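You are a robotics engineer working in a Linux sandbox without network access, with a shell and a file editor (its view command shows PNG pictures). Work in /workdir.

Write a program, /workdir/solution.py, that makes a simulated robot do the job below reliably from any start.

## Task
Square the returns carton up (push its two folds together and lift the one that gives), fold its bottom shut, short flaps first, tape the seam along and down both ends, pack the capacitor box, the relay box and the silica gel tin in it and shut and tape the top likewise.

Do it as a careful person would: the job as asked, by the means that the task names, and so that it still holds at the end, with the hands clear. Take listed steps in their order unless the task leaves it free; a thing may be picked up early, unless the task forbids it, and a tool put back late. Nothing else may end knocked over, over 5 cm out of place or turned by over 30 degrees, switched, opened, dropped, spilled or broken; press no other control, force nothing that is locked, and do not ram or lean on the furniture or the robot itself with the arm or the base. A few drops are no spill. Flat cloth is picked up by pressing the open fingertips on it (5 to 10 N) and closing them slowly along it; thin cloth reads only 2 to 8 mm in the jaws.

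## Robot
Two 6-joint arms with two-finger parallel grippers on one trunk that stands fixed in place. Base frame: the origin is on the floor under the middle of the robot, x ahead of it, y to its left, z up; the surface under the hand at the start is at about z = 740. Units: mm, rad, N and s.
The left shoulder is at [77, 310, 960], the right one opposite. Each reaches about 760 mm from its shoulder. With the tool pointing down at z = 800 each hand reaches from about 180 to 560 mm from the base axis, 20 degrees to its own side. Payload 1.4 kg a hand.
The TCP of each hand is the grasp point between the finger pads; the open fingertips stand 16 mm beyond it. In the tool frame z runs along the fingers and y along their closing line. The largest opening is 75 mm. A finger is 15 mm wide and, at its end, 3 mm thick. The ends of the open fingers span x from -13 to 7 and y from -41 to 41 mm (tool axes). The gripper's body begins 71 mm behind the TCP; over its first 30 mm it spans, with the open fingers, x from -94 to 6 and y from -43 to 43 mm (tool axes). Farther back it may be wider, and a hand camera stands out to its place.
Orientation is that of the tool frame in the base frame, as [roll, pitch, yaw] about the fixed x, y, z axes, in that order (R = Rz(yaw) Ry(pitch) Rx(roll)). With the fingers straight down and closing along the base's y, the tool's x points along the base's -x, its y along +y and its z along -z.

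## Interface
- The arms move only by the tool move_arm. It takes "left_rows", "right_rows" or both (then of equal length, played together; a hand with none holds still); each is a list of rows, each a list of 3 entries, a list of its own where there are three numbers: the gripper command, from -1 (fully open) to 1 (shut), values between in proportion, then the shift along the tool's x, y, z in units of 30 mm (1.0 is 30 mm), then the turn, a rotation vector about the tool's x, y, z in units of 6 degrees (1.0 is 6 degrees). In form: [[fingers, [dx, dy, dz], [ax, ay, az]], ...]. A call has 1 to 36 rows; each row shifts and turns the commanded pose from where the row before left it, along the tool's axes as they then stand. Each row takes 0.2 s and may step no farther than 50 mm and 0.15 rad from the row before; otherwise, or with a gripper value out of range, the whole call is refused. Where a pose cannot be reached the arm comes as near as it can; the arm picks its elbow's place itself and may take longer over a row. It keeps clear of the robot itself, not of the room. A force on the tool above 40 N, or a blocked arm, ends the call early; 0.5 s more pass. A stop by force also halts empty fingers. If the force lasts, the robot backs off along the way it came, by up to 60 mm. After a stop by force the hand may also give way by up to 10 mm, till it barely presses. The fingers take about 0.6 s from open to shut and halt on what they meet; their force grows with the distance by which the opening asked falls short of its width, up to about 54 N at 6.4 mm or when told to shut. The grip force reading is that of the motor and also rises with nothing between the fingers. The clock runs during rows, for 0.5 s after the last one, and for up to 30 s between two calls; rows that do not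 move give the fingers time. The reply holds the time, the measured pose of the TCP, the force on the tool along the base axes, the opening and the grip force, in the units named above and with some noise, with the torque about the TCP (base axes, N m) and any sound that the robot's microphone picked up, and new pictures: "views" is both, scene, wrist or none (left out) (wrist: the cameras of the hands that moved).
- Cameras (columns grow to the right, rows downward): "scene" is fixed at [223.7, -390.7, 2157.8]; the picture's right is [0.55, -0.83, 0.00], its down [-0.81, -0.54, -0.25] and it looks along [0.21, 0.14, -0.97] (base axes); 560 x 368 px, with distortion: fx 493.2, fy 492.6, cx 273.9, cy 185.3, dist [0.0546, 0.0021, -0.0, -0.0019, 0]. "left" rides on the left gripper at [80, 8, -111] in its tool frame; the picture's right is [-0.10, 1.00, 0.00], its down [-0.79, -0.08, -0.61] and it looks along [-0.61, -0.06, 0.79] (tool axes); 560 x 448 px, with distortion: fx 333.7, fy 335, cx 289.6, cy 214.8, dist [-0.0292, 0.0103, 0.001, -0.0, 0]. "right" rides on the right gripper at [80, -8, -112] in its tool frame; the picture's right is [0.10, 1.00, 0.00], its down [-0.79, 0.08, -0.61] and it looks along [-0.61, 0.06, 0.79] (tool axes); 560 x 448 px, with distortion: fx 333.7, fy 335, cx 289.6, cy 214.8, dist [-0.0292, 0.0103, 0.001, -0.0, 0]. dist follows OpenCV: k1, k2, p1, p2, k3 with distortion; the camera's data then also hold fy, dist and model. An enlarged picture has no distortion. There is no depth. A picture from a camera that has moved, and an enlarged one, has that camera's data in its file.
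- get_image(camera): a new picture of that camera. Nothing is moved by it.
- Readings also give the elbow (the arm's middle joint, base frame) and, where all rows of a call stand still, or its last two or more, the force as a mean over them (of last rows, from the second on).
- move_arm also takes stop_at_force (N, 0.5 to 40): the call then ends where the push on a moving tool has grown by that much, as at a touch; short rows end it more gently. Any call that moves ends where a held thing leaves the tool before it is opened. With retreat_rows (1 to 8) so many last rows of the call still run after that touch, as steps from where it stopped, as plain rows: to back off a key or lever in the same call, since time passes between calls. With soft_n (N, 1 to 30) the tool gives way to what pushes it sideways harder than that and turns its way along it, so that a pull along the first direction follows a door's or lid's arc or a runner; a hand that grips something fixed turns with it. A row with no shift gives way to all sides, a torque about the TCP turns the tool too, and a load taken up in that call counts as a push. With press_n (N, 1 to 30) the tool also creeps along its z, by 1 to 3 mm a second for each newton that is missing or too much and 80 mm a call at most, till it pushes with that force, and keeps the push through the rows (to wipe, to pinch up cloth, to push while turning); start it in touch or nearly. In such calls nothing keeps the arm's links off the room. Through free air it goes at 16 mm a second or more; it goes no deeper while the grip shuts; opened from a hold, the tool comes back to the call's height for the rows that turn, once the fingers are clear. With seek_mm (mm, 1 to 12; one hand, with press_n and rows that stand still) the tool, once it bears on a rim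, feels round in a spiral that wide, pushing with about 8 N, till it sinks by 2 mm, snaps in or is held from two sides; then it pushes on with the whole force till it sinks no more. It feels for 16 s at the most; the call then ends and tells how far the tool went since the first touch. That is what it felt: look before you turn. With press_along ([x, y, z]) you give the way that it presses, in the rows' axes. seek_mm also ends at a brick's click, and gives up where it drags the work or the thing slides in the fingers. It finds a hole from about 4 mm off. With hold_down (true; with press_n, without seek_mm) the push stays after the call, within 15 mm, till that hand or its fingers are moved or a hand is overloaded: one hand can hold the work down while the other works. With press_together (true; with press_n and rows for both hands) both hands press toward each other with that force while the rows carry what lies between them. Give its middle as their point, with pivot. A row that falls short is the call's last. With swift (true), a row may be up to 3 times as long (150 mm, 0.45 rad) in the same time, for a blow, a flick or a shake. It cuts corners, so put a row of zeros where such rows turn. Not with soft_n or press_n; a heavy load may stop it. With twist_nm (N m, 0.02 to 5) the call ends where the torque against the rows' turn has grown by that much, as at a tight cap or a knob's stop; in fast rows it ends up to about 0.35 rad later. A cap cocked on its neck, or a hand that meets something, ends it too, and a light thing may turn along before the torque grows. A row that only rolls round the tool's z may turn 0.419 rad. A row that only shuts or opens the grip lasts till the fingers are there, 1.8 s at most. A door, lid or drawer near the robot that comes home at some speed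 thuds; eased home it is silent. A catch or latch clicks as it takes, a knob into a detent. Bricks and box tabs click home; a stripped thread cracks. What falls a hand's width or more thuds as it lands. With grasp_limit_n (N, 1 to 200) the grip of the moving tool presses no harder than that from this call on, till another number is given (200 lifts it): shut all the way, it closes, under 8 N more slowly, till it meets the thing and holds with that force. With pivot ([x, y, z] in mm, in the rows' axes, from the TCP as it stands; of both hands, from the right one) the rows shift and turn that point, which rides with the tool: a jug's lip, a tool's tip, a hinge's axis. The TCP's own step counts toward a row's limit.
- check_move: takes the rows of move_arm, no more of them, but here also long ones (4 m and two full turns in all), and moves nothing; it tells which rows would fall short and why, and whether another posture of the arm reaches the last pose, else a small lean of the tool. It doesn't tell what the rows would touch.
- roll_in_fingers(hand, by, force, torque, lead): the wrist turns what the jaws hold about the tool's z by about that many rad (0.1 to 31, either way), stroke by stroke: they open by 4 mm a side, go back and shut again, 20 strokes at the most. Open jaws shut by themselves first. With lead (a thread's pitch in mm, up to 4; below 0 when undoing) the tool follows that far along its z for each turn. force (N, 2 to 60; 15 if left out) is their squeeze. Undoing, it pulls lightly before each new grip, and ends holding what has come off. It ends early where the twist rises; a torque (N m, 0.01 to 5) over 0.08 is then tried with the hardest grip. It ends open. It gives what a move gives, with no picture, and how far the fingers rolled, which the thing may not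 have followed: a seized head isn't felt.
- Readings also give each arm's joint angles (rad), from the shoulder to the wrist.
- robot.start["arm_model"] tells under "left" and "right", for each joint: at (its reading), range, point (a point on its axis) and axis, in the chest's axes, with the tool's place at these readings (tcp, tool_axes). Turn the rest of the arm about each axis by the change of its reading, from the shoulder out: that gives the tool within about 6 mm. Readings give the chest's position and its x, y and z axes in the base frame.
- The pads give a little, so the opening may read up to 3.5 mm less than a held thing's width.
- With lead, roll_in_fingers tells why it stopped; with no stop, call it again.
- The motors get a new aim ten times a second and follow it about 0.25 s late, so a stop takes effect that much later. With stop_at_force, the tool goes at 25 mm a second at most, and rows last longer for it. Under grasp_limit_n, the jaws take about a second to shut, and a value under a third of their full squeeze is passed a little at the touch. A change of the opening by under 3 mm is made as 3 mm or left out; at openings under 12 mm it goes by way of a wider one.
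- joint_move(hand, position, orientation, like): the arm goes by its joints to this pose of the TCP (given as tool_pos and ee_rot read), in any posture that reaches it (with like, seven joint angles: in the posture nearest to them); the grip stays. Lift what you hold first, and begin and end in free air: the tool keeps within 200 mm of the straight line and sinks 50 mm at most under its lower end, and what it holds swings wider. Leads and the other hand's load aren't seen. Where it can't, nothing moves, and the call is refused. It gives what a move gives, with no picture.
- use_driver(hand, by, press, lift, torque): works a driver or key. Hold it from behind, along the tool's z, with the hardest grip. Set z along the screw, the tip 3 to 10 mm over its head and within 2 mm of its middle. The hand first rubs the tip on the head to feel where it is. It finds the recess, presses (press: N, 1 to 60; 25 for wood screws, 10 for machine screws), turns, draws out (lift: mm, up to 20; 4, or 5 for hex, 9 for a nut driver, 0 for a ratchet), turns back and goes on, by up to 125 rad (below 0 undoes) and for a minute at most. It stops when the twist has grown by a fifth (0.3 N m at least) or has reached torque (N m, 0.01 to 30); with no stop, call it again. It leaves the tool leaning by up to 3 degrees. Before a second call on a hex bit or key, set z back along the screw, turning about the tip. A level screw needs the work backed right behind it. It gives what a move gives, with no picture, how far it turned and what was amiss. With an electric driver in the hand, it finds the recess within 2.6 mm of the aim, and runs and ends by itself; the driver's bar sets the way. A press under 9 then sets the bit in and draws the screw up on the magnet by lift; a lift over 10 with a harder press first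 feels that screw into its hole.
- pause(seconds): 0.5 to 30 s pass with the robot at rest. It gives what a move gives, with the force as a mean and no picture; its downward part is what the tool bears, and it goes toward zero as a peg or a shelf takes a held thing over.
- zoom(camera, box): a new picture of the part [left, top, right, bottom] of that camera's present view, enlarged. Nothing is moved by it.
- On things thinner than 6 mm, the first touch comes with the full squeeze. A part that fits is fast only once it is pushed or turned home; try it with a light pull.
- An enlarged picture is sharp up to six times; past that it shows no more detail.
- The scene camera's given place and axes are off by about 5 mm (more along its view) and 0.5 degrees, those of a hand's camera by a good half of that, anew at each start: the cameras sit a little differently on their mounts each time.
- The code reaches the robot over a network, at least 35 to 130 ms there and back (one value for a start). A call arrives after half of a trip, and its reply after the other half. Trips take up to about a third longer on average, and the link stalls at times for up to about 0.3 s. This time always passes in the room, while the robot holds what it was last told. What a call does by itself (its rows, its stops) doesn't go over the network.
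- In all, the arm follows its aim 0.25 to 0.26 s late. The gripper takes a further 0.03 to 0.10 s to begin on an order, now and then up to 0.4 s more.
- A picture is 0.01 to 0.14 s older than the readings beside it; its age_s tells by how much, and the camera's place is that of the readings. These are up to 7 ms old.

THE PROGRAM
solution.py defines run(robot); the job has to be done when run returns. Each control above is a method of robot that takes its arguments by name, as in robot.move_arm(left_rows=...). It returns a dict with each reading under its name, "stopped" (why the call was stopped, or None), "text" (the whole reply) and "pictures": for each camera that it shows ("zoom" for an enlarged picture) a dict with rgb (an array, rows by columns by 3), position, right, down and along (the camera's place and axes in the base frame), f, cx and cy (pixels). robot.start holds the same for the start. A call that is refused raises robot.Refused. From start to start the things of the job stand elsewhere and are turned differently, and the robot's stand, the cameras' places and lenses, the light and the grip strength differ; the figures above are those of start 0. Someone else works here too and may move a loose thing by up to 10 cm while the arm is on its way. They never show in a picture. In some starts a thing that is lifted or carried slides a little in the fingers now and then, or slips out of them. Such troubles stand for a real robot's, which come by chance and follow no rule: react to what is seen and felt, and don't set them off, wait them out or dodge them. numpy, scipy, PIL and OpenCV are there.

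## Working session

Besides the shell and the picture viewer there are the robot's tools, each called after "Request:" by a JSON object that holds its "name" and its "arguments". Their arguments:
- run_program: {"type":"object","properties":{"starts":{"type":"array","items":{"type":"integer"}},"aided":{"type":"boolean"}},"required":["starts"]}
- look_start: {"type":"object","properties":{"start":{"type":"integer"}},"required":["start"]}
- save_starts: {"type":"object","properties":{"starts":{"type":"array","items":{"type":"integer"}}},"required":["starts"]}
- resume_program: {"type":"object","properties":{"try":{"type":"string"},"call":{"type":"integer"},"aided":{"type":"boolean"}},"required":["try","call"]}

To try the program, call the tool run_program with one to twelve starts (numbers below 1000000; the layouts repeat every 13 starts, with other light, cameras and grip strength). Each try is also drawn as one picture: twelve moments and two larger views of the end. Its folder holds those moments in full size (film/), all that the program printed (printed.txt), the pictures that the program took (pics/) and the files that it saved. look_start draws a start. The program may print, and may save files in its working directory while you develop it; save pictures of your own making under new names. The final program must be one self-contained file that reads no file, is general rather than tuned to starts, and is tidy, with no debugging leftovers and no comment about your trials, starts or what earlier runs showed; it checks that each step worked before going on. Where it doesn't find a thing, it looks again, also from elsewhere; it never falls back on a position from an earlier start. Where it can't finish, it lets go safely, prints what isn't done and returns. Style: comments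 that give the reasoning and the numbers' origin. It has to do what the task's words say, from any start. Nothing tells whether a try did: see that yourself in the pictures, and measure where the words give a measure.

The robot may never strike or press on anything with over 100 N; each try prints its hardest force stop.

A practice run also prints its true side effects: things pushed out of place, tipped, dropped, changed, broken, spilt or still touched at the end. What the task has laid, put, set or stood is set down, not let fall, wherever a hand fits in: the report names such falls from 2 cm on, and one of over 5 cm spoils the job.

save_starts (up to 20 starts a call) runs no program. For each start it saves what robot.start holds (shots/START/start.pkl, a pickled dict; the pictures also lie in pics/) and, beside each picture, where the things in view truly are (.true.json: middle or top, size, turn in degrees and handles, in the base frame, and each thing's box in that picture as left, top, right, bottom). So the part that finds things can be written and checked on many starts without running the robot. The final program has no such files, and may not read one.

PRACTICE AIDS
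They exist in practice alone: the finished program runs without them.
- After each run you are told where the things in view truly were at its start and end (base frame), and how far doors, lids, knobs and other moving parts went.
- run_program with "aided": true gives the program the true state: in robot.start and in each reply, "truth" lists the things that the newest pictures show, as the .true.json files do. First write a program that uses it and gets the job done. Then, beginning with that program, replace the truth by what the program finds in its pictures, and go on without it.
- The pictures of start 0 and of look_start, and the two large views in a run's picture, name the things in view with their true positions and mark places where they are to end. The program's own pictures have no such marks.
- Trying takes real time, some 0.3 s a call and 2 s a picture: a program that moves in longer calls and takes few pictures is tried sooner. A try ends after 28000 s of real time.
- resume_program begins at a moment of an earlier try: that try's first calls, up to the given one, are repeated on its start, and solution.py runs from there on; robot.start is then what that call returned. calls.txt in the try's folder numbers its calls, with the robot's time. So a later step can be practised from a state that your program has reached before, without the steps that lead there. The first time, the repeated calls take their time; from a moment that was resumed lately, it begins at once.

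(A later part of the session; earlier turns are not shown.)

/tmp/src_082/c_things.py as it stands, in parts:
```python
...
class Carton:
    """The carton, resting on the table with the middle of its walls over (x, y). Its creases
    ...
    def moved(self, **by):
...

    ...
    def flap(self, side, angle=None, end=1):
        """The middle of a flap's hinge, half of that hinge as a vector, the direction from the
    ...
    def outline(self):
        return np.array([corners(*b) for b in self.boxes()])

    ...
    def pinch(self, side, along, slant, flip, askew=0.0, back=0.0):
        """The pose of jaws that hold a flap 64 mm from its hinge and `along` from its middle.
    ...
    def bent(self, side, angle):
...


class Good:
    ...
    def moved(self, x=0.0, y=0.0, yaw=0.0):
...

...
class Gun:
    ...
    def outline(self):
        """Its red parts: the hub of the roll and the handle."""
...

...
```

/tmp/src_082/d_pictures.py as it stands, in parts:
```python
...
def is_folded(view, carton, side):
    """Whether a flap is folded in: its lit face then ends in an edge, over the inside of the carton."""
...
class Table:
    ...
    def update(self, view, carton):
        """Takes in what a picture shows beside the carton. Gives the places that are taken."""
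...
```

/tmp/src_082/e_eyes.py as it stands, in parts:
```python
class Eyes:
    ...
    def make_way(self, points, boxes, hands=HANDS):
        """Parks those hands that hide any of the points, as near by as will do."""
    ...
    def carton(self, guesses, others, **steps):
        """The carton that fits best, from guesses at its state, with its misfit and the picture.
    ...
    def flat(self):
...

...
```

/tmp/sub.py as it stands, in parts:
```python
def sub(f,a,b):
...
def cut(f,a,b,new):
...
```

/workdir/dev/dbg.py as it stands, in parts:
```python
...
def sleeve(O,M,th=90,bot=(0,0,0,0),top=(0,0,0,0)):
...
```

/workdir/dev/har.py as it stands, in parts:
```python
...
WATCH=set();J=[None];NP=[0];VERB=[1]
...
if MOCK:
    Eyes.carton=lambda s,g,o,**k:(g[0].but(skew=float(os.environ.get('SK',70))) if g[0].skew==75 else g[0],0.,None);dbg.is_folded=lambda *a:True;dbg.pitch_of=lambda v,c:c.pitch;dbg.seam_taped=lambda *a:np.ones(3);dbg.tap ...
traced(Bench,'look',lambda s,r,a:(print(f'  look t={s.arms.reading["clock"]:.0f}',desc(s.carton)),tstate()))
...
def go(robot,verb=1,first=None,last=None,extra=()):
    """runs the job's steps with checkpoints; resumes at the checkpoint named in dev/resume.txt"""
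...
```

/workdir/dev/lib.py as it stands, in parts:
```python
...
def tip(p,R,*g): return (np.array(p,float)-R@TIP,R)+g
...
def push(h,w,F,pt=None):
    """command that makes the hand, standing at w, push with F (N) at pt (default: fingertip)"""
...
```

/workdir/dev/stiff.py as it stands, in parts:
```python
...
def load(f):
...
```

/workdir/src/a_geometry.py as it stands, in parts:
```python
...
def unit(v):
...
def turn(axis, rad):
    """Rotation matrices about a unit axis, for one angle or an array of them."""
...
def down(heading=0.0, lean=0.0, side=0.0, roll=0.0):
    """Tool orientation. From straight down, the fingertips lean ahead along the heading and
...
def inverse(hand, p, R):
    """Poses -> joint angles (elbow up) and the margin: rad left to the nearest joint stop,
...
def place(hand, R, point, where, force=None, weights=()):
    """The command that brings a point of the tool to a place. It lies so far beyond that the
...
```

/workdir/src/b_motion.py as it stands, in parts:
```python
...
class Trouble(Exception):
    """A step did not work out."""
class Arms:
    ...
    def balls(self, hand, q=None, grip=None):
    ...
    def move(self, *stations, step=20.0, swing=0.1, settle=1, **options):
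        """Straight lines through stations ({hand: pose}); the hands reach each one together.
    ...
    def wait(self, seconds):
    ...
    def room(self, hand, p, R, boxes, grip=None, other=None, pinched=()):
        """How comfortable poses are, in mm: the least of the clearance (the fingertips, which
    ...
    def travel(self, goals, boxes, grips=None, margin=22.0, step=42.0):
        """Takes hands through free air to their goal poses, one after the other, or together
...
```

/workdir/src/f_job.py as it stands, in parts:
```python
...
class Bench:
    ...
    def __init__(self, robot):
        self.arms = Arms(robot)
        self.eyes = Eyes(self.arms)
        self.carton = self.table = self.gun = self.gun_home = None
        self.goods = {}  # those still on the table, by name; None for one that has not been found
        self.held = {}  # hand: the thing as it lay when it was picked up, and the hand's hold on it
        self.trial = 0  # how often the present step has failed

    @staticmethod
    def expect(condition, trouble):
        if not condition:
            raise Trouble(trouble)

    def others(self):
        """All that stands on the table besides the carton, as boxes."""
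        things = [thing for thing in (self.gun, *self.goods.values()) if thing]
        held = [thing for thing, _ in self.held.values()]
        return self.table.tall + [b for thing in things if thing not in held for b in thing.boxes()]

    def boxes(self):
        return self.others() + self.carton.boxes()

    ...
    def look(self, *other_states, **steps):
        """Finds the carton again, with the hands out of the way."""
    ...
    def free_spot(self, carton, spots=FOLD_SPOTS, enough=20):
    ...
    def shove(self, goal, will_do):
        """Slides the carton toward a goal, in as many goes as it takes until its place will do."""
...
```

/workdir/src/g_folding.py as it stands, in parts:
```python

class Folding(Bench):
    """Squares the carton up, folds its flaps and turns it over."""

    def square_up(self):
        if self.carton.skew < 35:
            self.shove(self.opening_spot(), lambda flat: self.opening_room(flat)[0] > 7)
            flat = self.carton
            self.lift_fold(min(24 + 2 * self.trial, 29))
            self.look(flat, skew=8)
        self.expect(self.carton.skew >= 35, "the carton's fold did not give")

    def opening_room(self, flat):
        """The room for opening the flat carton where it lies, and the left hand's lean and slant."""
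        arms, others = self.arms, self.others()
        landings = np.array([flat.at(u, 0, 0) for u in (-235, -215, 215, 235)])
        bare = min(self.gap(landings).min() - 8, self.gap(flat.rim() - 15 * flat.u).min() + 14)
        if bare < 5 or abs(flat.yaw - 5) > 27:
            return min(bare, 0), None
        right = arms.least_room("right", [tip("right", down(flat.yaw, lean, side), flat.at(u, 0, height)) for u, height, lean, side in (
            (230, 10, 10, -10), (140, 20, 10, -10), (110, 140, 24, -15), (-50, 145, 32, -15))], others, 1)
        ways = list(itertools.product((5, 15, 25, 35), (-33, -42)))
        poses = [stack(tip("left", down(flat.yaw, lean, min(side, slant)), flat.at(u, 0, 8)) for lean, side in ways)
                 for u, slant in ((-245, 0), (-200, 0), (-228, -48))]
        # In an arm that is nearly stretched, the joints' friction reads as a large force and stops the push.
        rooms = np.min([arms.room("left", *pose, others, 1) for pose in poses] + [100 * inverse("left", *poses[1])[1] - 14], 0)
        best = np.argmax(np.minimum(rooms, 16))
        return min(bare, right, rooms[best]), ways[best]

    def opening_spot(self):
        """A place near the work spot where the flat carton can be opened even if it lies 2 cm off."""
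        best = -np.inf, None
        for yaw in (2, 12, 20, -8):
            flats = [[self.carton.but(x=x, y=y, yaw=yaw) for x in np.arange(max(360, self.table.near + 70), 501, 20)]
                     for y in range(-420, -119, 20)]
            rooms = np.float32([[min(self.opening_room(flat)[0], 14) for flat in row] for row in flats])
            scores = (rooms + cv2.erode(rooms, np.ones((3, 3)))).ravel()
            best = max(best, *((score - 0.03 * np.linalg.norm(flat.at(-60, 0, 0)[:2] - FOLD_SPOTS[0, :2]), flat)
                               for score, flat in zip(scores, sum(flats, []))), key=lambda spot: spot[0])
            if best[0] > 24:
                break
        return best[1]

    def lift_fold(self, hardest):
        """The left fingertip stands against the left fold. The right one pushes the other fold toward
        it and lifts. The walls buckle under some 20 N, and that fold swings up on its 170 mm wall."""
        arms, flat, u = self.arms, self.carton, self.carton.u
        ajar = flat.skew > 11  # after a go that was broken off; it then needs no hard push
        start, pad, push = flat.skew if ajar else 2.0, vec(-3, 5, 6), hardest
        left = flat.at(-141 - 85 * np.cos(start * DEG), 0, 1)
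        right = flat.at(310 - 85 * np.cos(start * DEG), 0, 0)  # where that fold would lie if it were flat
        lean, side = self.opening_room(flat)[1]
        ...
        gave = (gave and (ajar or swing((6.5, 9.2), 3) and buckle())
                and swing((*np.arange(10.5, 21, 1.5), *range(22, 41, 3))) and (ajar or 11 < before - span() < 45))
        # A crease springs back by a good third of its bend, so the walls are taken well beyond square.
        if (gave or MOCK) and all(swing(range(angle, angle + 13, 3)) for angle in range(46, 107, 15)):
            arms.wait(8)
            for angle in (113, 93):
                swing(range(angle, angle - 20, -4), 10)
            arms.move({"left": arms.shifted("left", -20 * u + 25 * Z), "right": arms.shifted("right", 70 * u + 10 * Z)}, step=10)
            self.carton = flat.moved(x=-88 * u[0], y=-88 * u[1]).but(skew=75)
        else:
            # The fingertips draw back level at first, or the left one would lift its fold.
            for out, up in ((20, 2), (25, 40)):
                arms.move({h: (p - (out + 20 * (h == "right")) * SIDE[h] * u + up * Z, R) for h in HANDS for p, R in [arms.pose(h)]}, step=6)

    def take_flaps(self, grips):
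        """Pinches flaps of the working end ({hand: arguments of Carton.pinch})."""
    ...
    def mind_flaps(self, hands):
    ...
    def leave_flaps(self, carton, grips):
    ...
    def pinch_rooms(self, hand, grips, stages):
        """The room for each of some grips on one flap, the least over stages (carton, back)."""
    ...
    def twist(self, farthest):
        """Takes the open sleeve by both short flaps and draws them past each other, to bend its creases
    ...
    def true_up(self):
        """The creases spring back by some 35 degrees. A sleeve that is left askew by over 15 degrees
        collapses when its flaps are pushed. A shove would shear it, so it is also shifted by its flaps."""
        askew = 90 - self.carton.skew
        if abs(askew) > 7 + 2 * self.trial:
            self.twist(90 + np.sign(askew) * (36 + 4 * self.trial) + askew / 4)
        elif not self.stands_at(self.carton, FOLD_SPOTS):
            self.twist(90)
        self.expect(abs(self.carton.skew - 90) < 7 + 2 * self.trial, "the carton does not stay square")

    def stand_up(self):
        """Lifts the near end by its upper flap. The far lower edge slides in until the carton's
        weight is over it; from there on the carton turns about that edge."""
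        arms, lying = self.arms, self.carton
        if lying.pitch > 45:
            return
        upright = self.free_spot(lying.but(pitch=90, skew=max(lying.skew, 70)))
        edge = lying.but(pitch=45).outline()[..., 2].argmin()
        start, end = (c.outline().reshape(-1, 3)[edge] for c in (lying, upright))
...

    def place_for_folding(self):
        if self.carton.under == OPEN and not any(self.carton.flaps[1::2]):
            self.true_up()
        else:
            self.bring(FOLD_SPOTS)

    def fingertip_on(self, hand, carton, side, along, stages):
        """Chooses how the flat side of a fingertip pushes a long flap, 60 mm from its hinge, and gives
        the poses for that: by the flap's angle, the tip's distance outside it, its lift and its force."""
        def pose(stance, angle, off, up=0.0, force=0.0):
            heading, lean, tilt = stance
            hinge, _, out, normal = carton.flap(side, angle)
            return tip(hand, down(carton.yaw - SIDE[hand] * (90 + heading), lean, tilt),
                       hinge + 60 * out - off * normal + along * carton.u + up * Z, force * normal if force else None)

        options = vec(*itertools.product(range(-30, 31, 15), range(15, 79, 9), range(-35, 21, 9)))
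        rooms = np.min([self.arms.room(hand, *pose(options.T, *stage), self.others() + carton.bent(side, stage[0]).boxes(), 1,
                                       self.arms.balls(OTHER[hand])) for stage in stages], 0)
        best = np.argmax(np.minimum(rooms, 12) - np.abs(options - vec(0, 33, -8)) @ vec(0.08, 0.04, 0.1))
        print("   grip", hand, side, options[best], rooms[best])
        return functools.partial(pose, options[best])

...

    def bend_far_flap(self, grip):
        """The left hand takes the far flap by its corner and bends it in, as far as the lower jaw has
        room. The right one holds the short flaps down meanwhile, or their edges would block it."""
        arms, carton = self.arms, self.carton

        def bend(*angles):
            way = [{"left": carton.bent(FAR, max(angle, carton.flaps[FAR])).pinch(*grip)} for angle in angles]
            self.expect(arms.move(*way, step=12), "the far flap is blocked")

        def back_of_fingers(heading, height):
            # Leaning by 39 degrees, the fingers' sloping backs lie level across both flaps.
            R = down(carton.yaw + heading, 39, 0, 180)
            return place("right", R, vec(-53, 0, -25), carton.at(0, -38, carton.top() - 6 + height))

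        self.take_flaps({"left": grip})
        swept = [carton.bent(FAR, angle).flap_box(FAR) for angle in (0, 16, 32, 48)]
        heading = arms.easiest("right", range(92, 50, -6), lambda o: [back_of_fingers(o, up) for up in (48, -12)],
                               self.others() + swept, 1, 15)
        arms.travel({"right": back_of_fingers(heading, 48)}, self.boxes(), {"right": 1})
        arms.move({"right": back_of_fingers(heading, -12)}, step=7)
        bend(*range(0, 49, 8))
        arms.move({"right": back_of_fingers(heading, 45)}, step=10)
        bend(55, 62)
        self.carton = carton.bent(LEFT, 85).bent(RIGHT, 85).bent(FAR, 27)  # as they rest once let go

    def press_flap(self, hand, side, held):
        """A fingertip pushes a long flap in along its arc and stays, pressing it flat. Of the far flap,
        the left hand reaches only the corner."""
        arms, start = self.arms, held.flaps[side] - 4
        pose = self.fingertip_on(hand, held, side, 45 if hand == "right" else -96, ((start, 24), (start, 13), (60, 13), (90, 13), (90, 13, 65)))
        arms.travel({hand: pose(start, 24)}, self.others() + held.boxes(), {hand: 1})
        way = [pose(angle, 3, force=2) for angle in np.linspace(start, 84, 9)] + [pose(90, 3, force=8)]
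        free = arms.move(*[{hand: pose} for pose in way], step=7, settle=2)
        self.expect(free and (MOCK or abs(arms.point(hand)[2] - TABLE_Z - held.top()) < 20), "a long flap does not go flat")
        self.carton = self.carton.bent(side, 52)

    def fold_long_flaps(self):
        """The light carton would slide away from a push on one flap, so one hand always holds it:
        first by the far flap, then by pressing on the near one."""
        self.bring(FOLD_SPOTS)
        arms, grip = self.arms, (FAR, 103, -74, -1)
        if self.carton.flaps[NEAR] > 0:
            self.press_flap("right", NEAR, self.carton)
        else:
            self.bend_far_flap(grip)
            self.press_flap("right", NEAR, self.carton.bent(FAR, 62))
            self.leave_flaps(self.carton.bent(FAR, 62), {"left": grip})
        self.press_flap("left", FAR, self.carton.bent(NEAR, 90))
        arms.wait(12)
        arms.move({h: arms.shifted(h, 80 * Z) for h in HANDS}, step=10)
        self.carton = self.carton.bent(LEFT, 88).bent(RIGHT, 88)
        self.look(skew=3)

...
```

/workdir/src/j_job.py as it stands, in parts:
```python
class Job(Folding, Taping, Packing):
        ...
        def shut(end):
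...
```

```bash
cd /workdir; ls runs/082_start84/pics | head; ls runs/082_start84/pics | wc -l; tail -c 1500 runs/082_start84/printed.txt; for r in 079 081 082; do for d in runs/${r}_start*; do echo $d $(grep -B1 '^== 3' $d/out.txt | head -1| cut -c1-80) '|' $(grep -m1 '^   grip' <(sed -n '/^== 2/,$p' $d/out.txt) | cut -c9-36); done; done
```

```text
000_left.json
000_left.png
000_right.json
000_right.png
000_scene.json
000_scene.png
002_scene.json
002_scene.png
003_scene.json
003_scene.png
82
runs/079_start52 | {'left': array([ 0., 38., 60
runs/079_start53 |
runs/079_start54 | {'left': array([200., 50.,
runs/079_start55 | {'left': array([ 0., 38., 60
runs/079_start56 | {'left': array([ 0., 38., 60
runs/079_start57 T [ 408 -225 876] y39 t90 mid=[ 488. -192.] LW=73 | {'left': array([ 0., 38., 60
runs/079_start59 | {'left': array([ 0., 38., 60
runs/079_start60 T [ 361 -199 876] y10 t90 mid=[ 448. -192.] LW=84 | {'left': array([ 0., 38., 60
runs/079_start61 | {'left': array([ 0., 38., 60
runs/079_start62 T [ 323 -195 876] y27 t90 mid=[ 410. -197.] LW=61 | {'left': array([ 0., 38., 60
runs/079_start63 | {'left': array([ 0., 38., 60
runs/079_start64 | {'left': array([ 0., 38., 60
runs/081_start65 |
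runs/081_start66 T [ 344 -174 876] y-8 t90 mid=[ 424. -207.] LW=76 | right (60, 30, -1) 18.548140
runs/081_start67 | right (0, -15, 1) 9.63950910
runs/081_start68 T [ 435 -126 876] y4 t90 mid=[ 512. -166.] LW=58 | right (60, 30, -1) 13.142605
runs/081_start69 | right (60, 30, -1) 14.791309
runs/081_start70 T [ 346 -168 876] y5 t90 mid=[ 432. -183.] LW=75 | right (0, -15, 1) 21.2615673
runs/081_start71 T [ 337 -176 876] y5 t90 mid=[ 422. -192.] LW=74 | right (0, 0, 1) 29.711375500
runs/081_start72 T KBF=7 [ 350 -156 876] y1 t90 mid=[ 433. -181.] LW=72 | right (-30, -30, 1) 9.834497
runs/081_start73 T [ 341 -163 876] y0 t90 mid=[ 423. -191.] LW=71 | left (30, -60, -1) 14.121493
runs/081_start74 T [ 334 -160 876] y1 t90 mid=[ 415. -192.] LW=67 | left (30, -60, -1) 12.442473
runs/081_start75 T KBF=4 [ 344 -176 876] y3 t90 mid=[ 430. -191.] LW=77 | right (0, 0, 1) 22.704711344
runs/081_start77 T [ 331 -188 876] y11 t90 mid=[ 417. -197.] LW=73 | right (0, -15, 1) 22.2448122
runs/082_start76 | right (2, 0, -15, 1) 5.61358
runs/082_start78 | left (2, 30, -60, -1) 10.928
runs/082_start79 T [ 409 -172 876] y0 t90 mid=[ 494. -190.] LW=78 | right (2, 0, 0, 1) 25.372065
runs/082_start80 T [ 344 -145 876] y0 t90 mid=[ 424. -178.] LW=67 | left (2, 30, -60, -1) 10.928
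runs/082_start81 T [ 326 -168 876] y5 t90 mid=[ 410. -189.] LW=71 | left (2, 30, -60, -1) 10.928
runs/082_start82 | left (2, 30, -60, -1) 3.8325
runs/082_start83 T [ 406 -173 876] y4 t90 mid=[ 491. -191.] LW=74 | right (2, 0, -15, 1) 19.6366
runs/082_start84 T [ 414 -163 876] y6 t90 mid=[ 499. -181.] LW=72 | right (2, 0, 0, 1) 25.152610
runs/082_start85 T [ 330 -175 876] y5 t90 mid=[ 415. -191.] LW=74 | right (2, 0, -15, 1) 11.9055
runs/082_start86 T KBF=4 [ 346 -163 876] y3 t90 mid=[ 428. -191.] LW=68 | left (2, 30, -60, -1) 10.928
runs/082_start87 | left (2, 30, -60, -1) 10.928
runs/082_start90 T [ 333 -180 876] y10 t90 mid=[ 420. -187.] LW=75 | right (2, 0, -15, 1) 19.1127
```

```bash
cd /workdir; cat > /tmp/t9.py <<'E'
import sys,os;sys.path.insert(0,'/workdir/dev')
from dbg import *
job=pickle.load(open(f'/workdir/runs/082_start84/ck_4.pkl','rb'))[0];job.goods={};job.gun=None
self=job;arms=job.arms;print(job.table.tall)
def best(hand,carton,side,along,stages,other=None):
    def pose(stance, angle, off=3.0, up=0.0):
        heading, lean, tilt = stance
        hinge, half, out, normal = carton.flap(side, angle)
        return tip(hand, down(carton.yaw - SIDE[hand] * (90 + heading), lean, tilt), hinge + 60 * out - off * normal + along * unit(half) + up * Z)
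    options = vec(*itertools.product(range(-75, 46, 15), range(15, 71, 9), range(-35, 36, 9)))
    rooms = np.min([arms.room(hand, *pose(options.T, *st), carton.bent(side,st[0]).boxes(), 1,other) for st in stages], 0)
    b=np.argmax(np.minimum(rooms, 12) - np.abs(options - vec(0, 33, -8)) @ vec(0.08, 0.04, 0.1))
    return options[b],rooms[b].round(1)
for under in (OPEN,SHUT):
  for spot in ((450,-190,5),(470,-205,5),(435,-175,9),(420,-265,-1)):
    c=Carton(*spot,under=under);print(spot,under[0])
    grips=list(itertools.product([FAR],(0,-25,-50,-75),range(-60,61,15),(1,-1),(0,12,24)))
    r=job.pinch_rooms('right',grips,[(c,60),(c,0),(c.bent(FAR,-10),0)])
    k=np.argmax(np.minimum(r,12)-np.abs(grips)@vec(0,0,.03,0,.3)-.02*np.array(grips)[:,1])
    print('  R far',[(grips[k],r[k].round()) for k in [k,*np.argsort(-r)[:2]]])
    g=grips[k];o=arms.balls('right',inverse('right',*c.bent(FAR,-10).pinch(*g))[0],1)
    st=((-6,35),(0,13),(40,13),(80,13),(125 if under==OPEN else 115,13),(70,40))
    print('  L tip',[best('left',c.bent(FAR,-10),LEFT,al,st,o) for al in (0,-20,-40)])
    c2=c.bent(LEFT,75);g=(FAR,103,-74,-1)
    print('  L far',[job.pinch_rooms('left',[g],[s]).round()[0] for s in [(c2,60),(c2,0),(c2.bent(FAR,62),0)]])
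    o=arms.balls('left',inverse('left',*c2.pinch(*g))[0],1)
    print('  R tip',[best('right',c2,RIGHT,al,st,o) for al in (0,20,40)])
E
OMP_NUM_THREADS=1 python3 /tmp/t9.py
```

```text
[(array([ 782., -184.,  880.]), array([188.,  34., 140.]), array([[ 0., -1.,  0.],
       [ 1.,  0.,  0.],
       [ 0.,  0.,  1.]]))]
(450, -190, 5) 0
  R far [((2, 0, 15, -1, 24), np.float64(9.0)), ((2, 0, 15, -1, 24), np.float64(9.0)), ((2, 0, 30, 1, 24), np.float64(8.0))]
  L tip [(array([-15.,  42.,  10.]), np.float64(12.9)), (array([-15.,  42.,  19.]), np.float64(11.7)), (array([-15.,  42.,  28.]), np.float64(9.8))]
  L far [np.float64(35.0), np.float64(28.0), np.float64(-1.0)]
  R tip [(array([ 0., 15., -8.]), np.float64(12.5)), (array([-15.,  33.,  -8.]), np.float64(13.5)), (array([  0.,  24., -17.]), np.float64(14.4))]
(470, -205, 5) 0
  R far [((2, -75, 0, 1, 24), np.float64(-1.0)), ((2, 0, 15, -1, 24), np.float64(1.0)), ((2, 0, 30, 1, 24), np.float64(-0.0))]
  L tip [(array([-15.,  42.,  10.]), np.float64(12.4)), (array([-15.,  42.,  19.]), np.float64(11.7)), (array([-15.,  42.,  19.]), np.float64(9.1))]
  L far [np.float64(25.0), np.float64(16.0), np.float64(-1.0)]
  R tip [(array([-15.,  24.,  -8.]), np.float64(13.9)), (array([  0.,  15., -17.]), np.float64(11.9)), (array([  0.,  24., -17.]), np.float64(12.2))]
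(435, -175, 9) 0
  R far [((2, 0, 15, -1, 24), np.float64(13.0)), ((2, 0, 15, -1, 24), np.float64(13.0)), ((2, 0, 30, 1, 24), np.float64(11.0))]
  L tip [(array([-15.,  42.,  10.]), np.float64(12.9)), (array([-15.,  42.,  19.]), np.float64(11.7)), (array([-15.,  42.,  28.]), np.float64(9.8))]
  L far [np.float64(55.0), np.float64(42.0), np.float64(-1.0)]
  R tip [(array([ 0., 15., -8.]), np.float64(12.3)), (array([-15.,  33.,  -8.]), np.float64(11.7)), (array([  0.,  15., -17.]), np.float64(11.9))]
(420, -265, -1) 0
  R far [((2, -75, 0, 1, 24), np.float64(23.0)), ((2, 0, 0, -1, 24), np.float64(23.0)), ((2, -75, 0, 1, 24), np.float64(23.0))]
  L tip [(array([-60.,  42., -17.]), np.float64(9.2)), (array([-30.,  51.,  10.]), np.float64(7.6)), (array([-15.,  42.,  28.]), np.float64(9.5))]
  L far [np.float64(19.0), np.float64(9.0), np.float64(-1.0)]
  R tip [(array([-15.,  24.,  -8.]), np.float64(15.9)), (array([-15.,  24.,  -8.]), np.float64(15.7)), (array([  0.,  15., -17.]), np.float64(11.9))]
(450, -190, 5) 90
  R far [((2, -75, 0, 1, 24), np.float64(25.0)), ((2, -25, 30, 1, 24), np.float64(27.0)), ((2, -50, 15, 1, 24), np.float64(26.0))]
  L tip [(array([ 0., 42., -8.]), np.float64(12.3)), (array([ 0., 51., -8.]), np.float64(11.5)), (array([ 0., 42., 10.]), np.float64(17.6))]
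  L far [np.float64(49.0), np.float64(38.0), np.float64(-1.0)]
  R tip [(array([ 0., 24., -8.]), np.float64(13.5)), (array([ 0., 24., -8.]), np.float64(15.2)), (array([ 0., 15., -8.]), np.float64(12.1))]
(470, -205, 5) 90
  R far [((2, -75, 0, 1, 24), np.float64(18.0)), ((2, 0, 30, 1, 24), np.float64(18.0)), ((2, -25, 0, -1, 24), np.float64(18.0))]
  L tip [(array([ 0., 51., -8.]), np.float64(11.5)), (array([ 0., 51.,  1.]), np.float64(12.5)), (array([ 0., 51.,  1.]), np.float64(10.9))]
  L far [np.float64(37.0), np.float64(26.0), np.float64(-1.0)]
  R tip [(array([ 0., 15., -8.]), np.float64(14.3)), (array([ 0., 24., -8.]), np.float64(12.6)), (array([ 0., 15., -8.]), np.float64(12.1))]
(435, -175, 9) 90
  R far [((2, -75, 0, 1, 24), np.float64(30.0)), ((2, 0, 0, -1, 24), np.float64(30.0)), ((2, -50, 15, 1, 24), np.float64(30.0))]
  L tip [(array([ 0., 42., -8.]), np.float64(18.0)), (array([ 0., 42., -8.]), np.float64(17.5)), (array([ 0., 42., 10.]), np.float64(17.6))]
  L far [np.float64(55.0), np.float64(42.0), np.float64(-1.0)]
  R tip [(array([ 0., 15., -8.]), np.float64(14.3)), (array([ 0., 24., -8.]), np.float64(11.7)), (array([ 0., 15., -8.]), np.float64(12.1))]
(420, -265, -1) 90
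  R far [((2, -75, 0, 1, 12), np.float64(20.0)), ((2, -50, 0, 1, 24), np.float64(43.0)), ((2, -25, 15, 1, 24), np.float64(43.0))]
  L tip [(array([ 0., 51.,  1.]), np.float64(12.5)), (array([ 0., 51.,  1.]), np.float64(12.2)), (array([-15.,  51.,   1.]), np.float64(12.5))]
  L far [np.float64(31.0), np.float64(19.0), np.float64(-1.0)]
  R tip [(array([-15.,  33.,  -8.]), np.float64(17.3)), (array([ 0., 15., -8.]), np.float64(12.5)), (array([ 0., 15., -8.]), np.float64(12.1))]
```

```bash
cd /workdir; cat > /tmp/t9.py <<'E'
import sys,os;sys.path.insert(0,'/workdir/dev')
from dbg import *
job=pickle.load(open(f'/workdir/runs/082_start84/ck_4.pkl','rb'))[0];job.goods={};job.gun=None
self=job;arms=job.arms
def best(hand,carton,side,along,stages,other=None,h=60):
    def pose(stance, angle, off=3.0, up=0.0):
        heading, lean, tilt = stance
        hinge, half, out, normal = carton.flap(side, angle)
        return tip(hand, down(carton.yaw - SIDE[hand] * (90 + heading), lean, tilt), hinge + h * out - off * normal + along * unit(half) + up * Z)
    options = vec(*itertools.product(range(-90, 46, 15), range(15, 71, 9), range(-35, 46, 9)))
    rooms = np.min([arms.room(hand, *pose(options.T, *st), carton.bent(side,st[0]).boxes(), 1,other) for st in stages], 0)
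    b=np.argmax(np.minimum(rooms, 12) - np.abs(options - vec(0, 33, -8)) @ vec(0.08, 0.04, 0.1))
    return options[b],rooms[b].round(1)
for under in (OPEN,SHUT):
  for spot in ((450,-190,5),(470,-205,5),(435,-175,9),(420,-265,-1)):
    c=Carton(*spot,under=under);print(spot,under[0])
    grips=list(itertools.product([NEAR],(0,25,50,75),range(-60,61,15),(1,-1),(0,-8)))
    r=job.pinch_rooms('right',grips,[(c,60),(c,0)])
    k=np.argmax(np.minimum(r,15)-np.abs(grips)@vec(0,0.02,.03,0,.3))
    print('  R near',[(grips[k],r[k].round()) for k in [k,*np.argsort(-r)[:2]]])
    for g in (grips[k],grips[r.argmax()]):
        o=arms.balls('right',inverse('right',*c.pinch(*g))[0],1)
        st=((-6,35),(0,13),(40,13),(80,13),(125 if under==OPEN else 115,13),(70,40))
        print('  L tip',[best('left',c.bent(FAR,-5),LEFT,al,st,o) for al in (0,20,40)])
        st=((0,-35,40),(0,-35),(0,-13),(-28,-13))
        print('  L flare',[best('left',c,FAR,al,st,o,66) for al in (30,55,80)])
E
OMP_NUM_THREADS=1 python3 /tmp/t9.py | sed 's/np.float64//g;s/array//g'
```

```text
(450, -190, 5) 0
  R near [((0, 0, -15, 1, -8), (13.0)), ((0, 0, -15, 1, -8), (13.0)), ((0, 0, -15, -1, -8), (12.0))]
  L tip [(([-15.,  42.,   1.]), (11.6)), (([ 0., 42.,  1.]), (11.8)), (([ 0., 42., -8.]), (8.7))]
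  L flare [(([-15.,  60.,  19.]), (12.8)), (([-15.,  51.,  28.]), (13.1)), (([ 0., 33., 37.]), (9.1))]
  L tip [(([-15.,  42.,   1.]), (11.6)), (([ 0., 42.,  1.]), (11.8)), (([ 0., 42., -8.]), (8.7))]
  L flare [(([-15.,  60.,  19.]), (12.8)), (([-15.,  51.,  28.]), (13.1)), (([ 0., 33., 37.]), (9.1))]
(470, -205, 5) 0
  R near [((0, 0, -15, 1, -8), (11.0)), ((0, 0, -15, 1, -8), (11.0)), ((0, 0, -15, -1, -8), (9.0))]
  L tip [(([-15.,  42.,  10.]), (12.4)), (([ 0., 51.,  1.]), (4.6)), (([-15.,  42., -17.]), (5.0))]
  L flare [(([-30.,  69.,  10.]), (12.9)), (([-30.,  60.,  19.]), (12.1)), (([-60.,  60.,  10.]), (8.7))]
  L tip [(([-15.,  42.,  10.]), (12.4)), (([ 0., 51.,  1.]), (4.6)), (([-15.,  42., -17.]), (5.0))]
  L flare [(([-30.,  69.,  10.]), (12.9)), (([-30.,  60.,  19.]), (12.1)), (([-60.,  60.,  10.]), (8.7))]
(435, -175, 9) 0
  R near [((0, 0, -15, 1, -8), (12.0)), ((0, 0, -15, 1, -8), (12.0)), ((0, 0, -15, -1, -8), (11.0))]
  L tip [(([ 0., 42.,  1.]), (11.8)), (([ 0., 42.,  1.]), (11.8)), (([ 0., 42., -8.]), (9.9))]
  L flare [(([-30.,  60.,  -8.]), (12.5)), (([ 0., 42., 28.]), (13.1)), (([-15.,  42.,  19.]), (11.0))]
  L tip [(([ 0., 42.,  1.]), (11.8)), (([ 0., 42.,  1.]), (11.8)), (([ 0., 42., -8.]), (9.9))]
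  L flare [(([-30.,  60.,  -8.]), (12.5)), (([ 0., 42., 28.]), (13.1)), (([-15.,  42.,  19.]), (11.0))]
(420, -265, -1) 0
  R near [((0, 0, -15, 1, -8), (9.0)), ((0, 0, -15, 1, -8), (9.0)), ((0, 0, -15, -1, -8), (9.0))]
  L tip [(([-60.,  42., -17.]), (9.2)), (([ 0., 51.,  1.]), (4.6)), (([ 0., 51., -8.]), (2.9))]
  L flare [(([-30.,  69.,  19.]), (10.1)), (([-30.,  60.,  37.]), (11.4)), (([-45.,  60.,  28.]), (7.3))]
  L tip [(([-60.,  42., -17.]), (9.2)), (([ 0., 51.,  1.]), (4.6)), (([ 0., 51., -8.]), (2.9))]
  L flare [(([-30.,  69.,  19.]), (10.1)), (([-30.,  60.,  37.]), (11.4)), (([-45.,  60.,  28.]), (7.3))]
(450, -190, 5) 90
  R near [((0, 0, 0, 1, 0), (26.0)), ((0, 0, -15, -1, -8), (42.0)), ((0, 25, -15, -1, -8), (42.0))]
  L tip [(([ 0., 42., -8.]), (12.3)), (([ 0., 42., -8.]), (14.3)), (([  0.,  42., -17.]), (13.9))]
  L flare [(([-30.,  60.,  -8.]), (12.5)), (([ 0., 42., 28.]), (15.0)), (([ 0., 33., 28.]), (11.4))]
  L tip [(([ 0., 42., -8.]), (12.3)), (([ 0., 51., -8.]), (11.5)), (([-15.,  42., -26.]), (11.6))]
  L flare [(([-30.,  60.,  -8.]), (12.5)), (([-30.,  51.,   1.]), (12.7)), (([-15.,  42.,  19.]), (11.0))]
(470, -205, 5) 90
  R near [((0, 0, 0, 1, 0), (24.0)), ((0, 0, -15, -1, -8), (42.0)), ((0, 0, 0, 1, -8), (41.0))]
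  L tip [(([ 0., 51., -8.]), (11.5)), (([ 0., 51., -8.]), (11.5)), (([-15.,  42., -26.]), (11.6))]
  L flare [(([-15.,  60.,  19.]), (12.8)), (([-15.,  51.,  28.]), (13.1)), (([-15.,  42.,  28.]), (10.3))]
  L tip [(([ 0., 51., -8.]), (11.5)), (([ 0., 51., -8.]), (11.5)), (([-15.,  42., -26.]), (11.6))]
  L flare [(([-30.,  60.,   1.]), (9.5)), (([-45.,  60.,   1.]), (12.5)), (([-45.,  51.,  10.]), (9.6))]
(435, -175, 9) 90
  R near [((0, 0, 0, 1, 0), (26.0)), ((0, 0, -15, -1, -8), (42.0)), ((0, 25, -15, -1, -8), (42.0))]
  L tip [(([ 0., 42., -8.]), (18.0)), (([ 0., 33., -8.]), (14.6)), (([  0.,  33., -17.]), (13.1))]
  L flare [(([-30.,  60.,  -8.]), (12.5)), (([ 0., 42., 19.]), (11.7)), (([ 0., 33., 19.]), (12.2))]
  L tip [(([ 0., 42., -8.]), (18.0)), (([ 0., 51., -8.]), (11.5)), (([  0.,  42., -26.]), (13.4))]
  L flare [(([-30.,  60.,  -8.]), (12.5)), (([ 0., 42., 19.]), (11.6)), (([ 0., 33., 19.]), (12.2))]
(420, -265, -1) 90
  R near [((0, 0, 0, 1, 0), (27.0)), ((0, 0, -15, -1, -8), (42.0)), ((0, 0, 0, 1, -8), (41.0))]
  L tip [(([ 0., 51.,  1.]), (12.5)), (([ 0., 51., -8.]), (11.5)), (([  0.,  51., -17.]), (9.7))]
  L flare [(([-30.,  69.,  10.]), (12.9)), (([-45.,  60.,   1.]), (11.6)), (([-30.,  51.,  19.]), (7.7))]
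  L tip [(([ 0., 51.,  1.]), (12.5)), (([ 0., 51., -8.]), (11.5)), (([  0.,  51., -17.]), (9.7))]
  L flare [(([-30.,  69.,   1.]), (9.0)), (([-45.,  60.,   1.]), (11.6)), (([-30.,  51.,  19.]), (7.7))]
```

```bash
cd /workdir; python3 - <<'E'
import sys;sys.path.insert(0,'dev')
from sub import *
f='g_folding.py'
sub(f,'''            self.shove(self.opening_spot(), lambda flat: self.opening_room(flat)[0] > 7)''',
'''            self.shove(self.opening_spot(), lambda flat: self.opening_room(flat)[0] > 7 and self.rising(self.opened(flat))[0] > 2)''')
sub(f,'''    def opening_room(self, flat):''','''    @staticmethod
    def opened(flat):
        x, y, _ = -68 * flat.u - 8 * flat.v
        return flat.moved(x=x, y=y).but(skew=70)

    def opening_room(self, flat):''')
cut(f,'''    def opening_spot(self):''','''    def lift_fold''','''    def opening_spot(self):
        """A place near the work spot where the flat carton can be opened, even if it lies 2 cm off, and then stood up."""
        spots = []
        for yaw in (2, 12, 20, -8):
            flats = [self.carton.but(x=x, y=y, yaw=yaw) for y in range(-420, -119, 20)
                     for x in np.arange(max(360, self.table.near + 70), 501, 20)]
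            rooms = np.float32([min(self.opening_room(flat)[0], 14) for flat in flats]).reshape(16, -1)
            scores = (rooms + cv2.erode(rooms, np.ones((3, 3)))).ravel()
            scores -= [0.03 * np.linalg.norm(self.opened(flat).middle[:2] - FOLD_SPOTS[0, :2]) for flat in flats]
            for i in np.argsort(-scores)[:6]:
                spots.append((scores[i] + min(self.rising(self.opened(flats[i]).moved(x=-12, y=-12))[0], 6), flats[i]))
            score, spot = max(spots, key=lambda spot: spot[0])
            if score > 30:
                break
        return spot

''')
sub(f,'''            self.carton = flat.moved(x=-88 * u[0], y=-88 * u[1]).but(skew=75)''','''            self.carton = self.opened(flat)''')
cut(f,'''    def stand_up(self):''','''    def place_for_folding''','''    def rising(self, lying):
        """Plans how a lying sleeve is stood up by the upper flap of its near end: gives the room, the hand,
        its grip and the way. The far lower edge slides in until the weight is over it, and is then the pivot."""
        upright = self.free_spot(lying.but(pitch=90, skew=max(lying.skew, 70)))
        edge = lying.but(pitch=45).outline()[..., 2].argmin()
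        start, end = (c.outline().reshape(-1, 3)[edge] for c in (lying, upright))
        way = []
        for pitch in (0, 12, 24, 36, 48, 58, 68, 78, 87):
            t = min(pitch / 58, 1)
            c = lying.moved(pitch=pitch, yaw=t * (upright.yaw - lying.yaw), skew=t * (upright.skew - lying.skew))
            x, y, _ = start + t * (end - start) - c.outline().reshape(-1, 3)[edge]
            # The flap bends a little on the way, which spares the wrist a third of the turn.
            way.append(c.moved(x=x, y=y).bent(FAR, np.interp(pitch, (0, 12, 75, 87), (-15, -5, 7, 19))))
        grips = list(itertools.product([FAR], range(-75, 76, 25), range(-60, 61, 15), (1, -1)))
        rooms = np.array([np.minimum(self.pinch_rooms(hand, [(*grip, -15) for grip in grips], [(lying, 60), (lying, 0)]),
                                     self.pinch_rooms(hand, grips, [(c, 0) for c in way[2::2]] + [(way[-1], 65)])) for hand in HANDS])
        # Held in the middle and straight on, the carton is least inclined to twist. After a failure, other grips get a chance.
        worth = np.minimum(2 * rooms, 11 + rooms / 2).clip(max=22) - np.abs(grips) @ vec(0, 0.07, 0.08, 0)
        hand, grip = np.unravel_index(np.argmax(worth + 2 * self.trial * self.arms.random.random(worth.shape)), worth.shape)
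        return rooms[hand, grip], HANDS[hand], grips[grip], way

    def stand_up(self):
        lying = self.carton
        if lying.pitch > 45:
            return
        room, hand, grip, way = self.rising(lying)
        print("   grip", hand, grip, room)
        self.eyes.make_way(np.array([c.outline() for c in way]), self.boxes(), [OTHER[hand]])
        self.take_flaps({hand: (*grip, -15)})
        # Carried a little high, the lower edge slides without catching on the mat.
        poses = [c.pinch(*grip) for c in (*way[1:], way[-1])]
        self.arms.move(*[{hand: (p + up * Z, R)} for (p, R), up in zip(poses, (3, 8, 12, 12, 12, 12, 10, 6, 0))], step=15)
        self.carton = way[-1].but(pitch=90, flaps=OPEN)
        self.leave_flaps(way[-1], {hand: grip})
        self.look(lying, skew=8)
        self.expect(self.carton.pitch > 45, "the carton did not stand up")

''')
cut(f,'''    def fingertip_on(self''','''    def bend_far_flap''','''    def fingertip_on(self, hand, carton, side, alongs, stages):
        """Chooses how a fingertip pushes a flap, 62 mm from its hinge and preferably at the first of some
        places along it. Gives the poses for that: by the flap's angle, the tip's distance outside it, its
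        lift and its force."""
        def pose(stance, angle, off, up=0.0, force=0.0):
            heading, lean, tilt, along = stance
            hinge, half, out, normal = carton.flap(side, angle)
            return tip(hand, down(carton.yaw - SIDE[hand] * (90 + heading), lean, tilt),
                       hinge + 62 * out - off * normal + np.multiply.outer(along, unit(half)) + up * Z, force * normal if force else None)

        options = vec(*itertools.product(range(-60, 31, 15), range(15, 79, 9), range(-35, 38, 9), alongs))
        rooms = np.min([self.arms.room(hand, *pose(options.T, *stage), self.others() + carton.bent(side, stage[0]).boxes(), 1,
                                       self.arms.balls(OTHER[hand])) for stage in stages], 0)
        best = np.argmax(np.minimum(rooms, 12) - np.abs(options - vec(0, 33, -8, alongs[0])) @ vec(0.08, 0.04, 0.1, 0.1))
        print("   grip", hand, side, options[best], rooms[best])
        return functools.partial(pose, options[best])

    def push_against(self, holder, grip, pose, side, stations, **options):
        """Takes a fingertip through stations on a flap, while the hand that holds the carton takes up the push."""
        p, R = self.carton.pinch(*grip)
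        way = [{OTHER[holder]: pose(angle, off, 0, force),
                holder: place(holder, R, 0 * Z, p, vec(-force, -force, 0) * self.carton.flap(side, angle)[3] - 2 * Z)}
               for angle, off, force in stations]
        self.expect(self.arms.move(*way, **options), "a flap is blocked")
        self.mind_flaps([holder])

    def flare(self, grip):
        """Standing the carton up leaves the far flap leaning in, and a few degrees of that block the short
        flaps. The left fingertip pushes it out by 26 degrees, from where it springs back to about 5."""
        arms = self.arms
        pose = self.fingertip_on("left", self.carton, FAR, (40, 55, 25), ((0, -38, 48), (0, -38), (0, -13), (-26, -13)))
        arms.travel({"left": pose(0, -38, 48)}, self.boxes(), {"left": 1})
        self.push_against("right", grip, pose, FAR, ((0, -38, 0), (0, -3, 0), (-13, -3, -3), (-26, -3, -4)), step=8, settle=8)
        self.push_against("right", grip, pose, FAR, ((-5, -3, 0), (0, -38, 0)), step=12, settle=0)
        arms.move({"left": pose(0, -38, 48)}, step=12)
        self.carton = self.carton.bent(FAR, -5)

    def fold_short_flap(self, hand, side):
        """A fingertip pushes a short flap in beyond square, so that it stays nearly shut. The open sleeve
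        would collapse between two such pushes, so the other hand holds it by a long flap instead."""
        self.place_for_folding()
        arms, holder, grip = self.arms, OTHER[hand], FAR_CORNER
        if side == LEFT:
            grips = list(itertools.product([NEAR], (0, 25, 50), range(-45, 46, 15), (1, -1), (0, -8)))
            rooms = self.pinch_rooms(holder, grips, [(self.carton, 60), (self.carton, 0)])
            grip = grips[np.argmax(np.minimum(rooms, 15) - np.abs(np.subtract(grips, (0, 50, 0, 0, 0))) @ vec(0, 0.05, 0.03, 0, 0.3))]
            print("   grip", grip, rooms.max())
        self.eyes.make_way(self.carton.outline(), self.boxes(), [hand])
        self.take_flaps({holder: grip})
        if side == LEFT:
            self.flare(grip)
        # Over the goods there is room for 115 degrees: the flap's edge then comes down to 64 mm.
        farthest = 115 if self.carton.under == SHUT else 127
        # The nearer the push is to the flap that is held, the less it shears the sleeve.
        pose = self.fingertip_on(hand, self.carton, side, (30, 15, 0), ((-6, 35), (0, 13), (45, 13), (90, 13), (farthest, 13), (70, 40)))
        arms.travel({hand: pose(-6, 35)}, self.boxes(), {hand: 1})
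        self.push_against(holder, grip, pose, side, [(angle, 3, min(angle / 6, 3)) for angle in np.linspace(0, farthest, 12)], step=7)
        arms.wait(20)
        self.push_against(holder, grip, pose, side, ((100, 3, 0), (85, 3, 0), (70, 3, 0), (70, 40, 0)), step=12)
        self.carton = self.carton.bent(side, 75)
        self.leave_flaps(self.carton, {holder: grip})
        if not is_folded(self.look(skew=5), self.carton, side):
            self.carton = self.carton.bent(side, 0)
            raise Trouble("a short flap stands open")

    def fold_short_flaps(self):
        for hand, side in (("left", LEFT), ("right", RIGHT)):
            if not self.carton.flaps[side]:
                self.fold_short_flap(hand, side)

''')
sub(f,'''        pose = self.fingertip_on(hand, held, side, 45 if hand == "right" else -96, ((start''','''        pose = self.fingertip_on(hand, held, side, [45 if hand == "right" else 96], ((start''')
sub(f,'''        arms, grip = self.arms, (FAR, 103, -74, -1)''','''        arms, grip = self.arms, FAR_CORNER''')
sub(f,'''class Folding(Bench):''','''# Of the far flap, the left hand reaches only the corner: with its fingers along it, over the folded short flap.
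FAR_CORNER = FAR, 103, -74, -1


class Folding(Bench):''')
sub(f,'''pressing it flat. Of the far flap,
        the left hand reaches only the corner."""''','''pressing it flat."""''')
sub(f,"(36 + 4 * self.trial)","(38 + 3 * self.trial)")
sub('../dev/har.py' if 0 else '/workdir/dev/har.py',"if g[0].skew==75 else","if g[0].skew==70 else")
E
cat dev/mocks.sh; cat > solution.py <<'E'
import sys; sys.path.insert(0,'/workdir/dev')
from har import *
def run(robot):
    WATCH.update(['twist','flare','push_against','bend','press_flap','fold_long_flaps','tape','tip_over','put_good','take_good']);go(robot)
E
export OMP_NUM_THREADS=1; G='^==|Trying|FAILED|GAVE|WARN|grip|shove|Error' dev/mocks.sh 082 1 76 78 82 87 2>&1 | cut -c1-150 | awk '/^== 6/{skip=1} /^---|^\/tmp|^start/{skip=0} !skip' | head -120
```

```text
#!/bin/bash
# mocks.sh RUN STEP starts... : dry runs from checkpoints
export OMP_NUM_THREADS=1; r=$1; k=$2; shift 2
for s in "$@"; do ( M=$s CK=/workdir/runs/${r}_start$s/ck_$k.pkl python3 /workdir/dev/mock.py 6 > /tmp/mock_$s.log 2>&1 ) & done; wait
for s in "$@"; do echo "--- $s"; grep -E "${G:-Trying|GAVE|FAILED|DONE}" /tmp/mock$s/out.txt | uniq | cut -c1-200 | sed 's/np.float64//g'; grep -E "${W:-reach|Error}" /tmp/mock_$s.log | head -8 | cut -c1-130; done
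--- 76
== 1 open the carton call=15 t=26 real=0 cpu=0
  shove C(458,-280,y2,p0,s2) -> C(458,-280,y2,p0,s2) [(array([-160., -100.,   10.]), array([ 0.4,  0. , -0.9])), (array([160., 100.,  10.]), array([ 0
WARN hits left -1 ball 5 row 1 of 10
WARN hits left 0 ball 5 row 1 of 10
== 2 stand it up call=48 t=102 real=13 cpu=7
   grip right (2, 25, -15, 1) 8.121735826736469
== 3 square it up call=55 t=124 real=20 cpu=10
   grip (3, 0, -30, -1, -24) 14.205800070171279
   grip (1, 0, 30, 1, 0) 31.289812422745477
== 4 fold the bottom's short flaps call=64 t=142 real=24 cpu=12
   grip (0, 0, -15, 1, -8) 13.302341602310408
   grip left 2 [-30.  60.   1.  40.] 13.298377789216516
   grip left 3 [ 0. 42.  1. 15.] 10.294051714890212
   grip right 1 [  0.  24. -17.  30.] 13.966315358471903
== 5 fold the bottom's long flaps call=88 t=208 real=40 cpu=20
   grip right 0 [ 0. 15. -8. 45.] 12.07553243496308
   grip left 2 [ 0. 69. -8. 96.] 12.536113966687967
--- 78
== 1 open the carton call=15 t=29 real=0 cpu=0
  shove C(380,-320,y2,p0,s2) -> C(380,-320,y2,p0,s2) [(array([-160., -100.,   10.]), array([ 0.4,  0.3, -0.8])), (array([160., 100.,  10.]), array([ 0
WARN hits left 0 ball 15 row 2 of 3
WARN hits left -4 ball 15 row 2 of 3
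WARN hits left -4 ball 15 row 0 of 1
WARN hits left -1 ball 15 row 0 of 5
== 2 stand it up call=52 t=110 real=14 cpu=7
   grip left (2, 50, -60, -1) 10.928203230275273
== 3 square it up call=61 t=135 real=19 cpu=10
   grip (3, 0, -30, -1, -24) 14.205800070171279
   grip (1, 0, 30, 1, 0) 31.289812422745477
== 4 fold the bottom's short flaps call=70 t=152 real=23 cpu=11
   grip (0, 0, -15, 1, -8) 13.302341602310408
   grip left 2 [-30.  60.   1.  40.] 13.298377789216516
   grip left 3 [ 0. 42.  1. 15.] 10.294051714890212
   grip right 1 [  0.  24. -17.  30.] 13.966315358471903
== 5 fold the bottom's long flaps call=94 t=219 real=37 cpu=18
   grip right 0 [ 0. 15. -8. 45.] 12.07553243496308
   grip left 2 [ 0. 69. -8. 96.] 12.536113966687967
--- 82
== 1 open the carton call=15 t=32 real=0 cpu=0
  shove C(360,-360,y-8,p0,s2) -> C(360,-360,y-8,p0,s2) [(array([-160., -100.,   10.]), array([ 0.4,  0. , -0.9])), (array([160., 100.,  10.]), array([
== 2 stand it up call=46 t=112 real=33 cpu=17
   grip left (2, 50, -60, -1) 10.501478893433074
== 3 square it up call=54 t=135 real=41 cpu=20
   grip (3, 0, -45, -1, -24) -1.5929154822110547
   grip (1, 0, 30, 1, 0) 31.2898124227454
WARN reach left -0.04 [-56.3  59.9  20.1  72.6  43.3 -85.2]
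== 4 fold the bottom's short flaps call=63 t=153 real=45 cpu=23
   grip (0, 50, 0, 1, -8) 10.485066775832008
   grip left 2 [-15.  60.  37.  25.] 12.799806614040959
   grip left 3 [-30.  42.  -8.  15.] 7.788371175218895
   grip right 1 [-15.  24.  -8.  30.] 14.408436144927395
== 5 fold the bottom's long flaps call=87 t=221 real=58 cpu=29
   grip right 0 [ 0. 15. -8. 45.] 12.075532434963122
   grip left 2 [ 0. 78. -8. 96.] 12.372333758164267
--- 87
== 1 open the carton call=15 t=28 real=0 cpu=0
  shove C(400,-360,y-8,p0,s2) -> C(459,-339,y29,p0,s2) [(array([-160.,  100.,   10.]), array([ 0.4, -0.3, -0.8])), (array([  80., -100.,   10.]), arra
WARN hits left -3 ball 15 row 2 of 3
WARN hits right -1 ball 5 row 2 of 3
WARN hits left -6 ball 15 row 2 of 3
WARN hits right -1 ball 5 row 0 of 3
WARN hits left -6 ball 15 row 2 of 3
WARN hits right 0 ball 5 row 0 of 3
WARN hits left -6 ball 15 row 2 of 3
WARN hits left -6 ball 15 row 0 of 1
WARN hits left -3 ball 15 row 0 of 5
  shove C(400,-360,y-8,p0,s2) -> C(400,-360,y-8,p0,s2) [(array([-160.,    0.,   10.]), array([ 0.4,  0.3, -0.8])), (array([160.,   0.,  10.]), array([
WARN hits left -3 ball 15 row 2 of 3
WARN hits left -8 ball 15 row 2 of 3
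WARN hits left -10 ball 15 row 2 of 3
WARN hits left -10 ball 15 row 0 of 1
WARN hits left -4 ball 15 row 0 of 4
WARN hits left -1 ball 5 row 1 of 10
== 2 stand it up call=71 t=152 real=40 cpu=20
   grip left (2, 25, -60, -1) 7.7440101263708065
== 3 square it up call=78 t=173 real=45 cpu=22
   grip (3, 0, -30, -1, -24) 14.205800070171279
   grip (1, 0, 30, 1, 0) 31.289812422745477
== 4 fold the bottom's short flaps call=87 t=191 real=49 cpu=24
   grip (0, 0, -15, 1, -8) 13.302341602310408
   grip left 2 [-30.  60.   1.  40.] 13.298377789216516
   grip left 3 [ 0. 42.  1. 15.] 10.294051714890212
   grip right 1 [  0.  24. -17.  30.] 13.966315358471903
== 5 fold the bottom's long flaps call=111 t=258 real=65 cpu=32
   grip right 0 [ 0. 15. -8. 45.] 12.07553243496308
   grip left 2 [ 0. 69. -8. 96.] 12.536113966687967
```

```bash
cd /workdir; rm -rf /tmp/src_083; cp -r src /tmp/src_083
```

```text
(no output)
```

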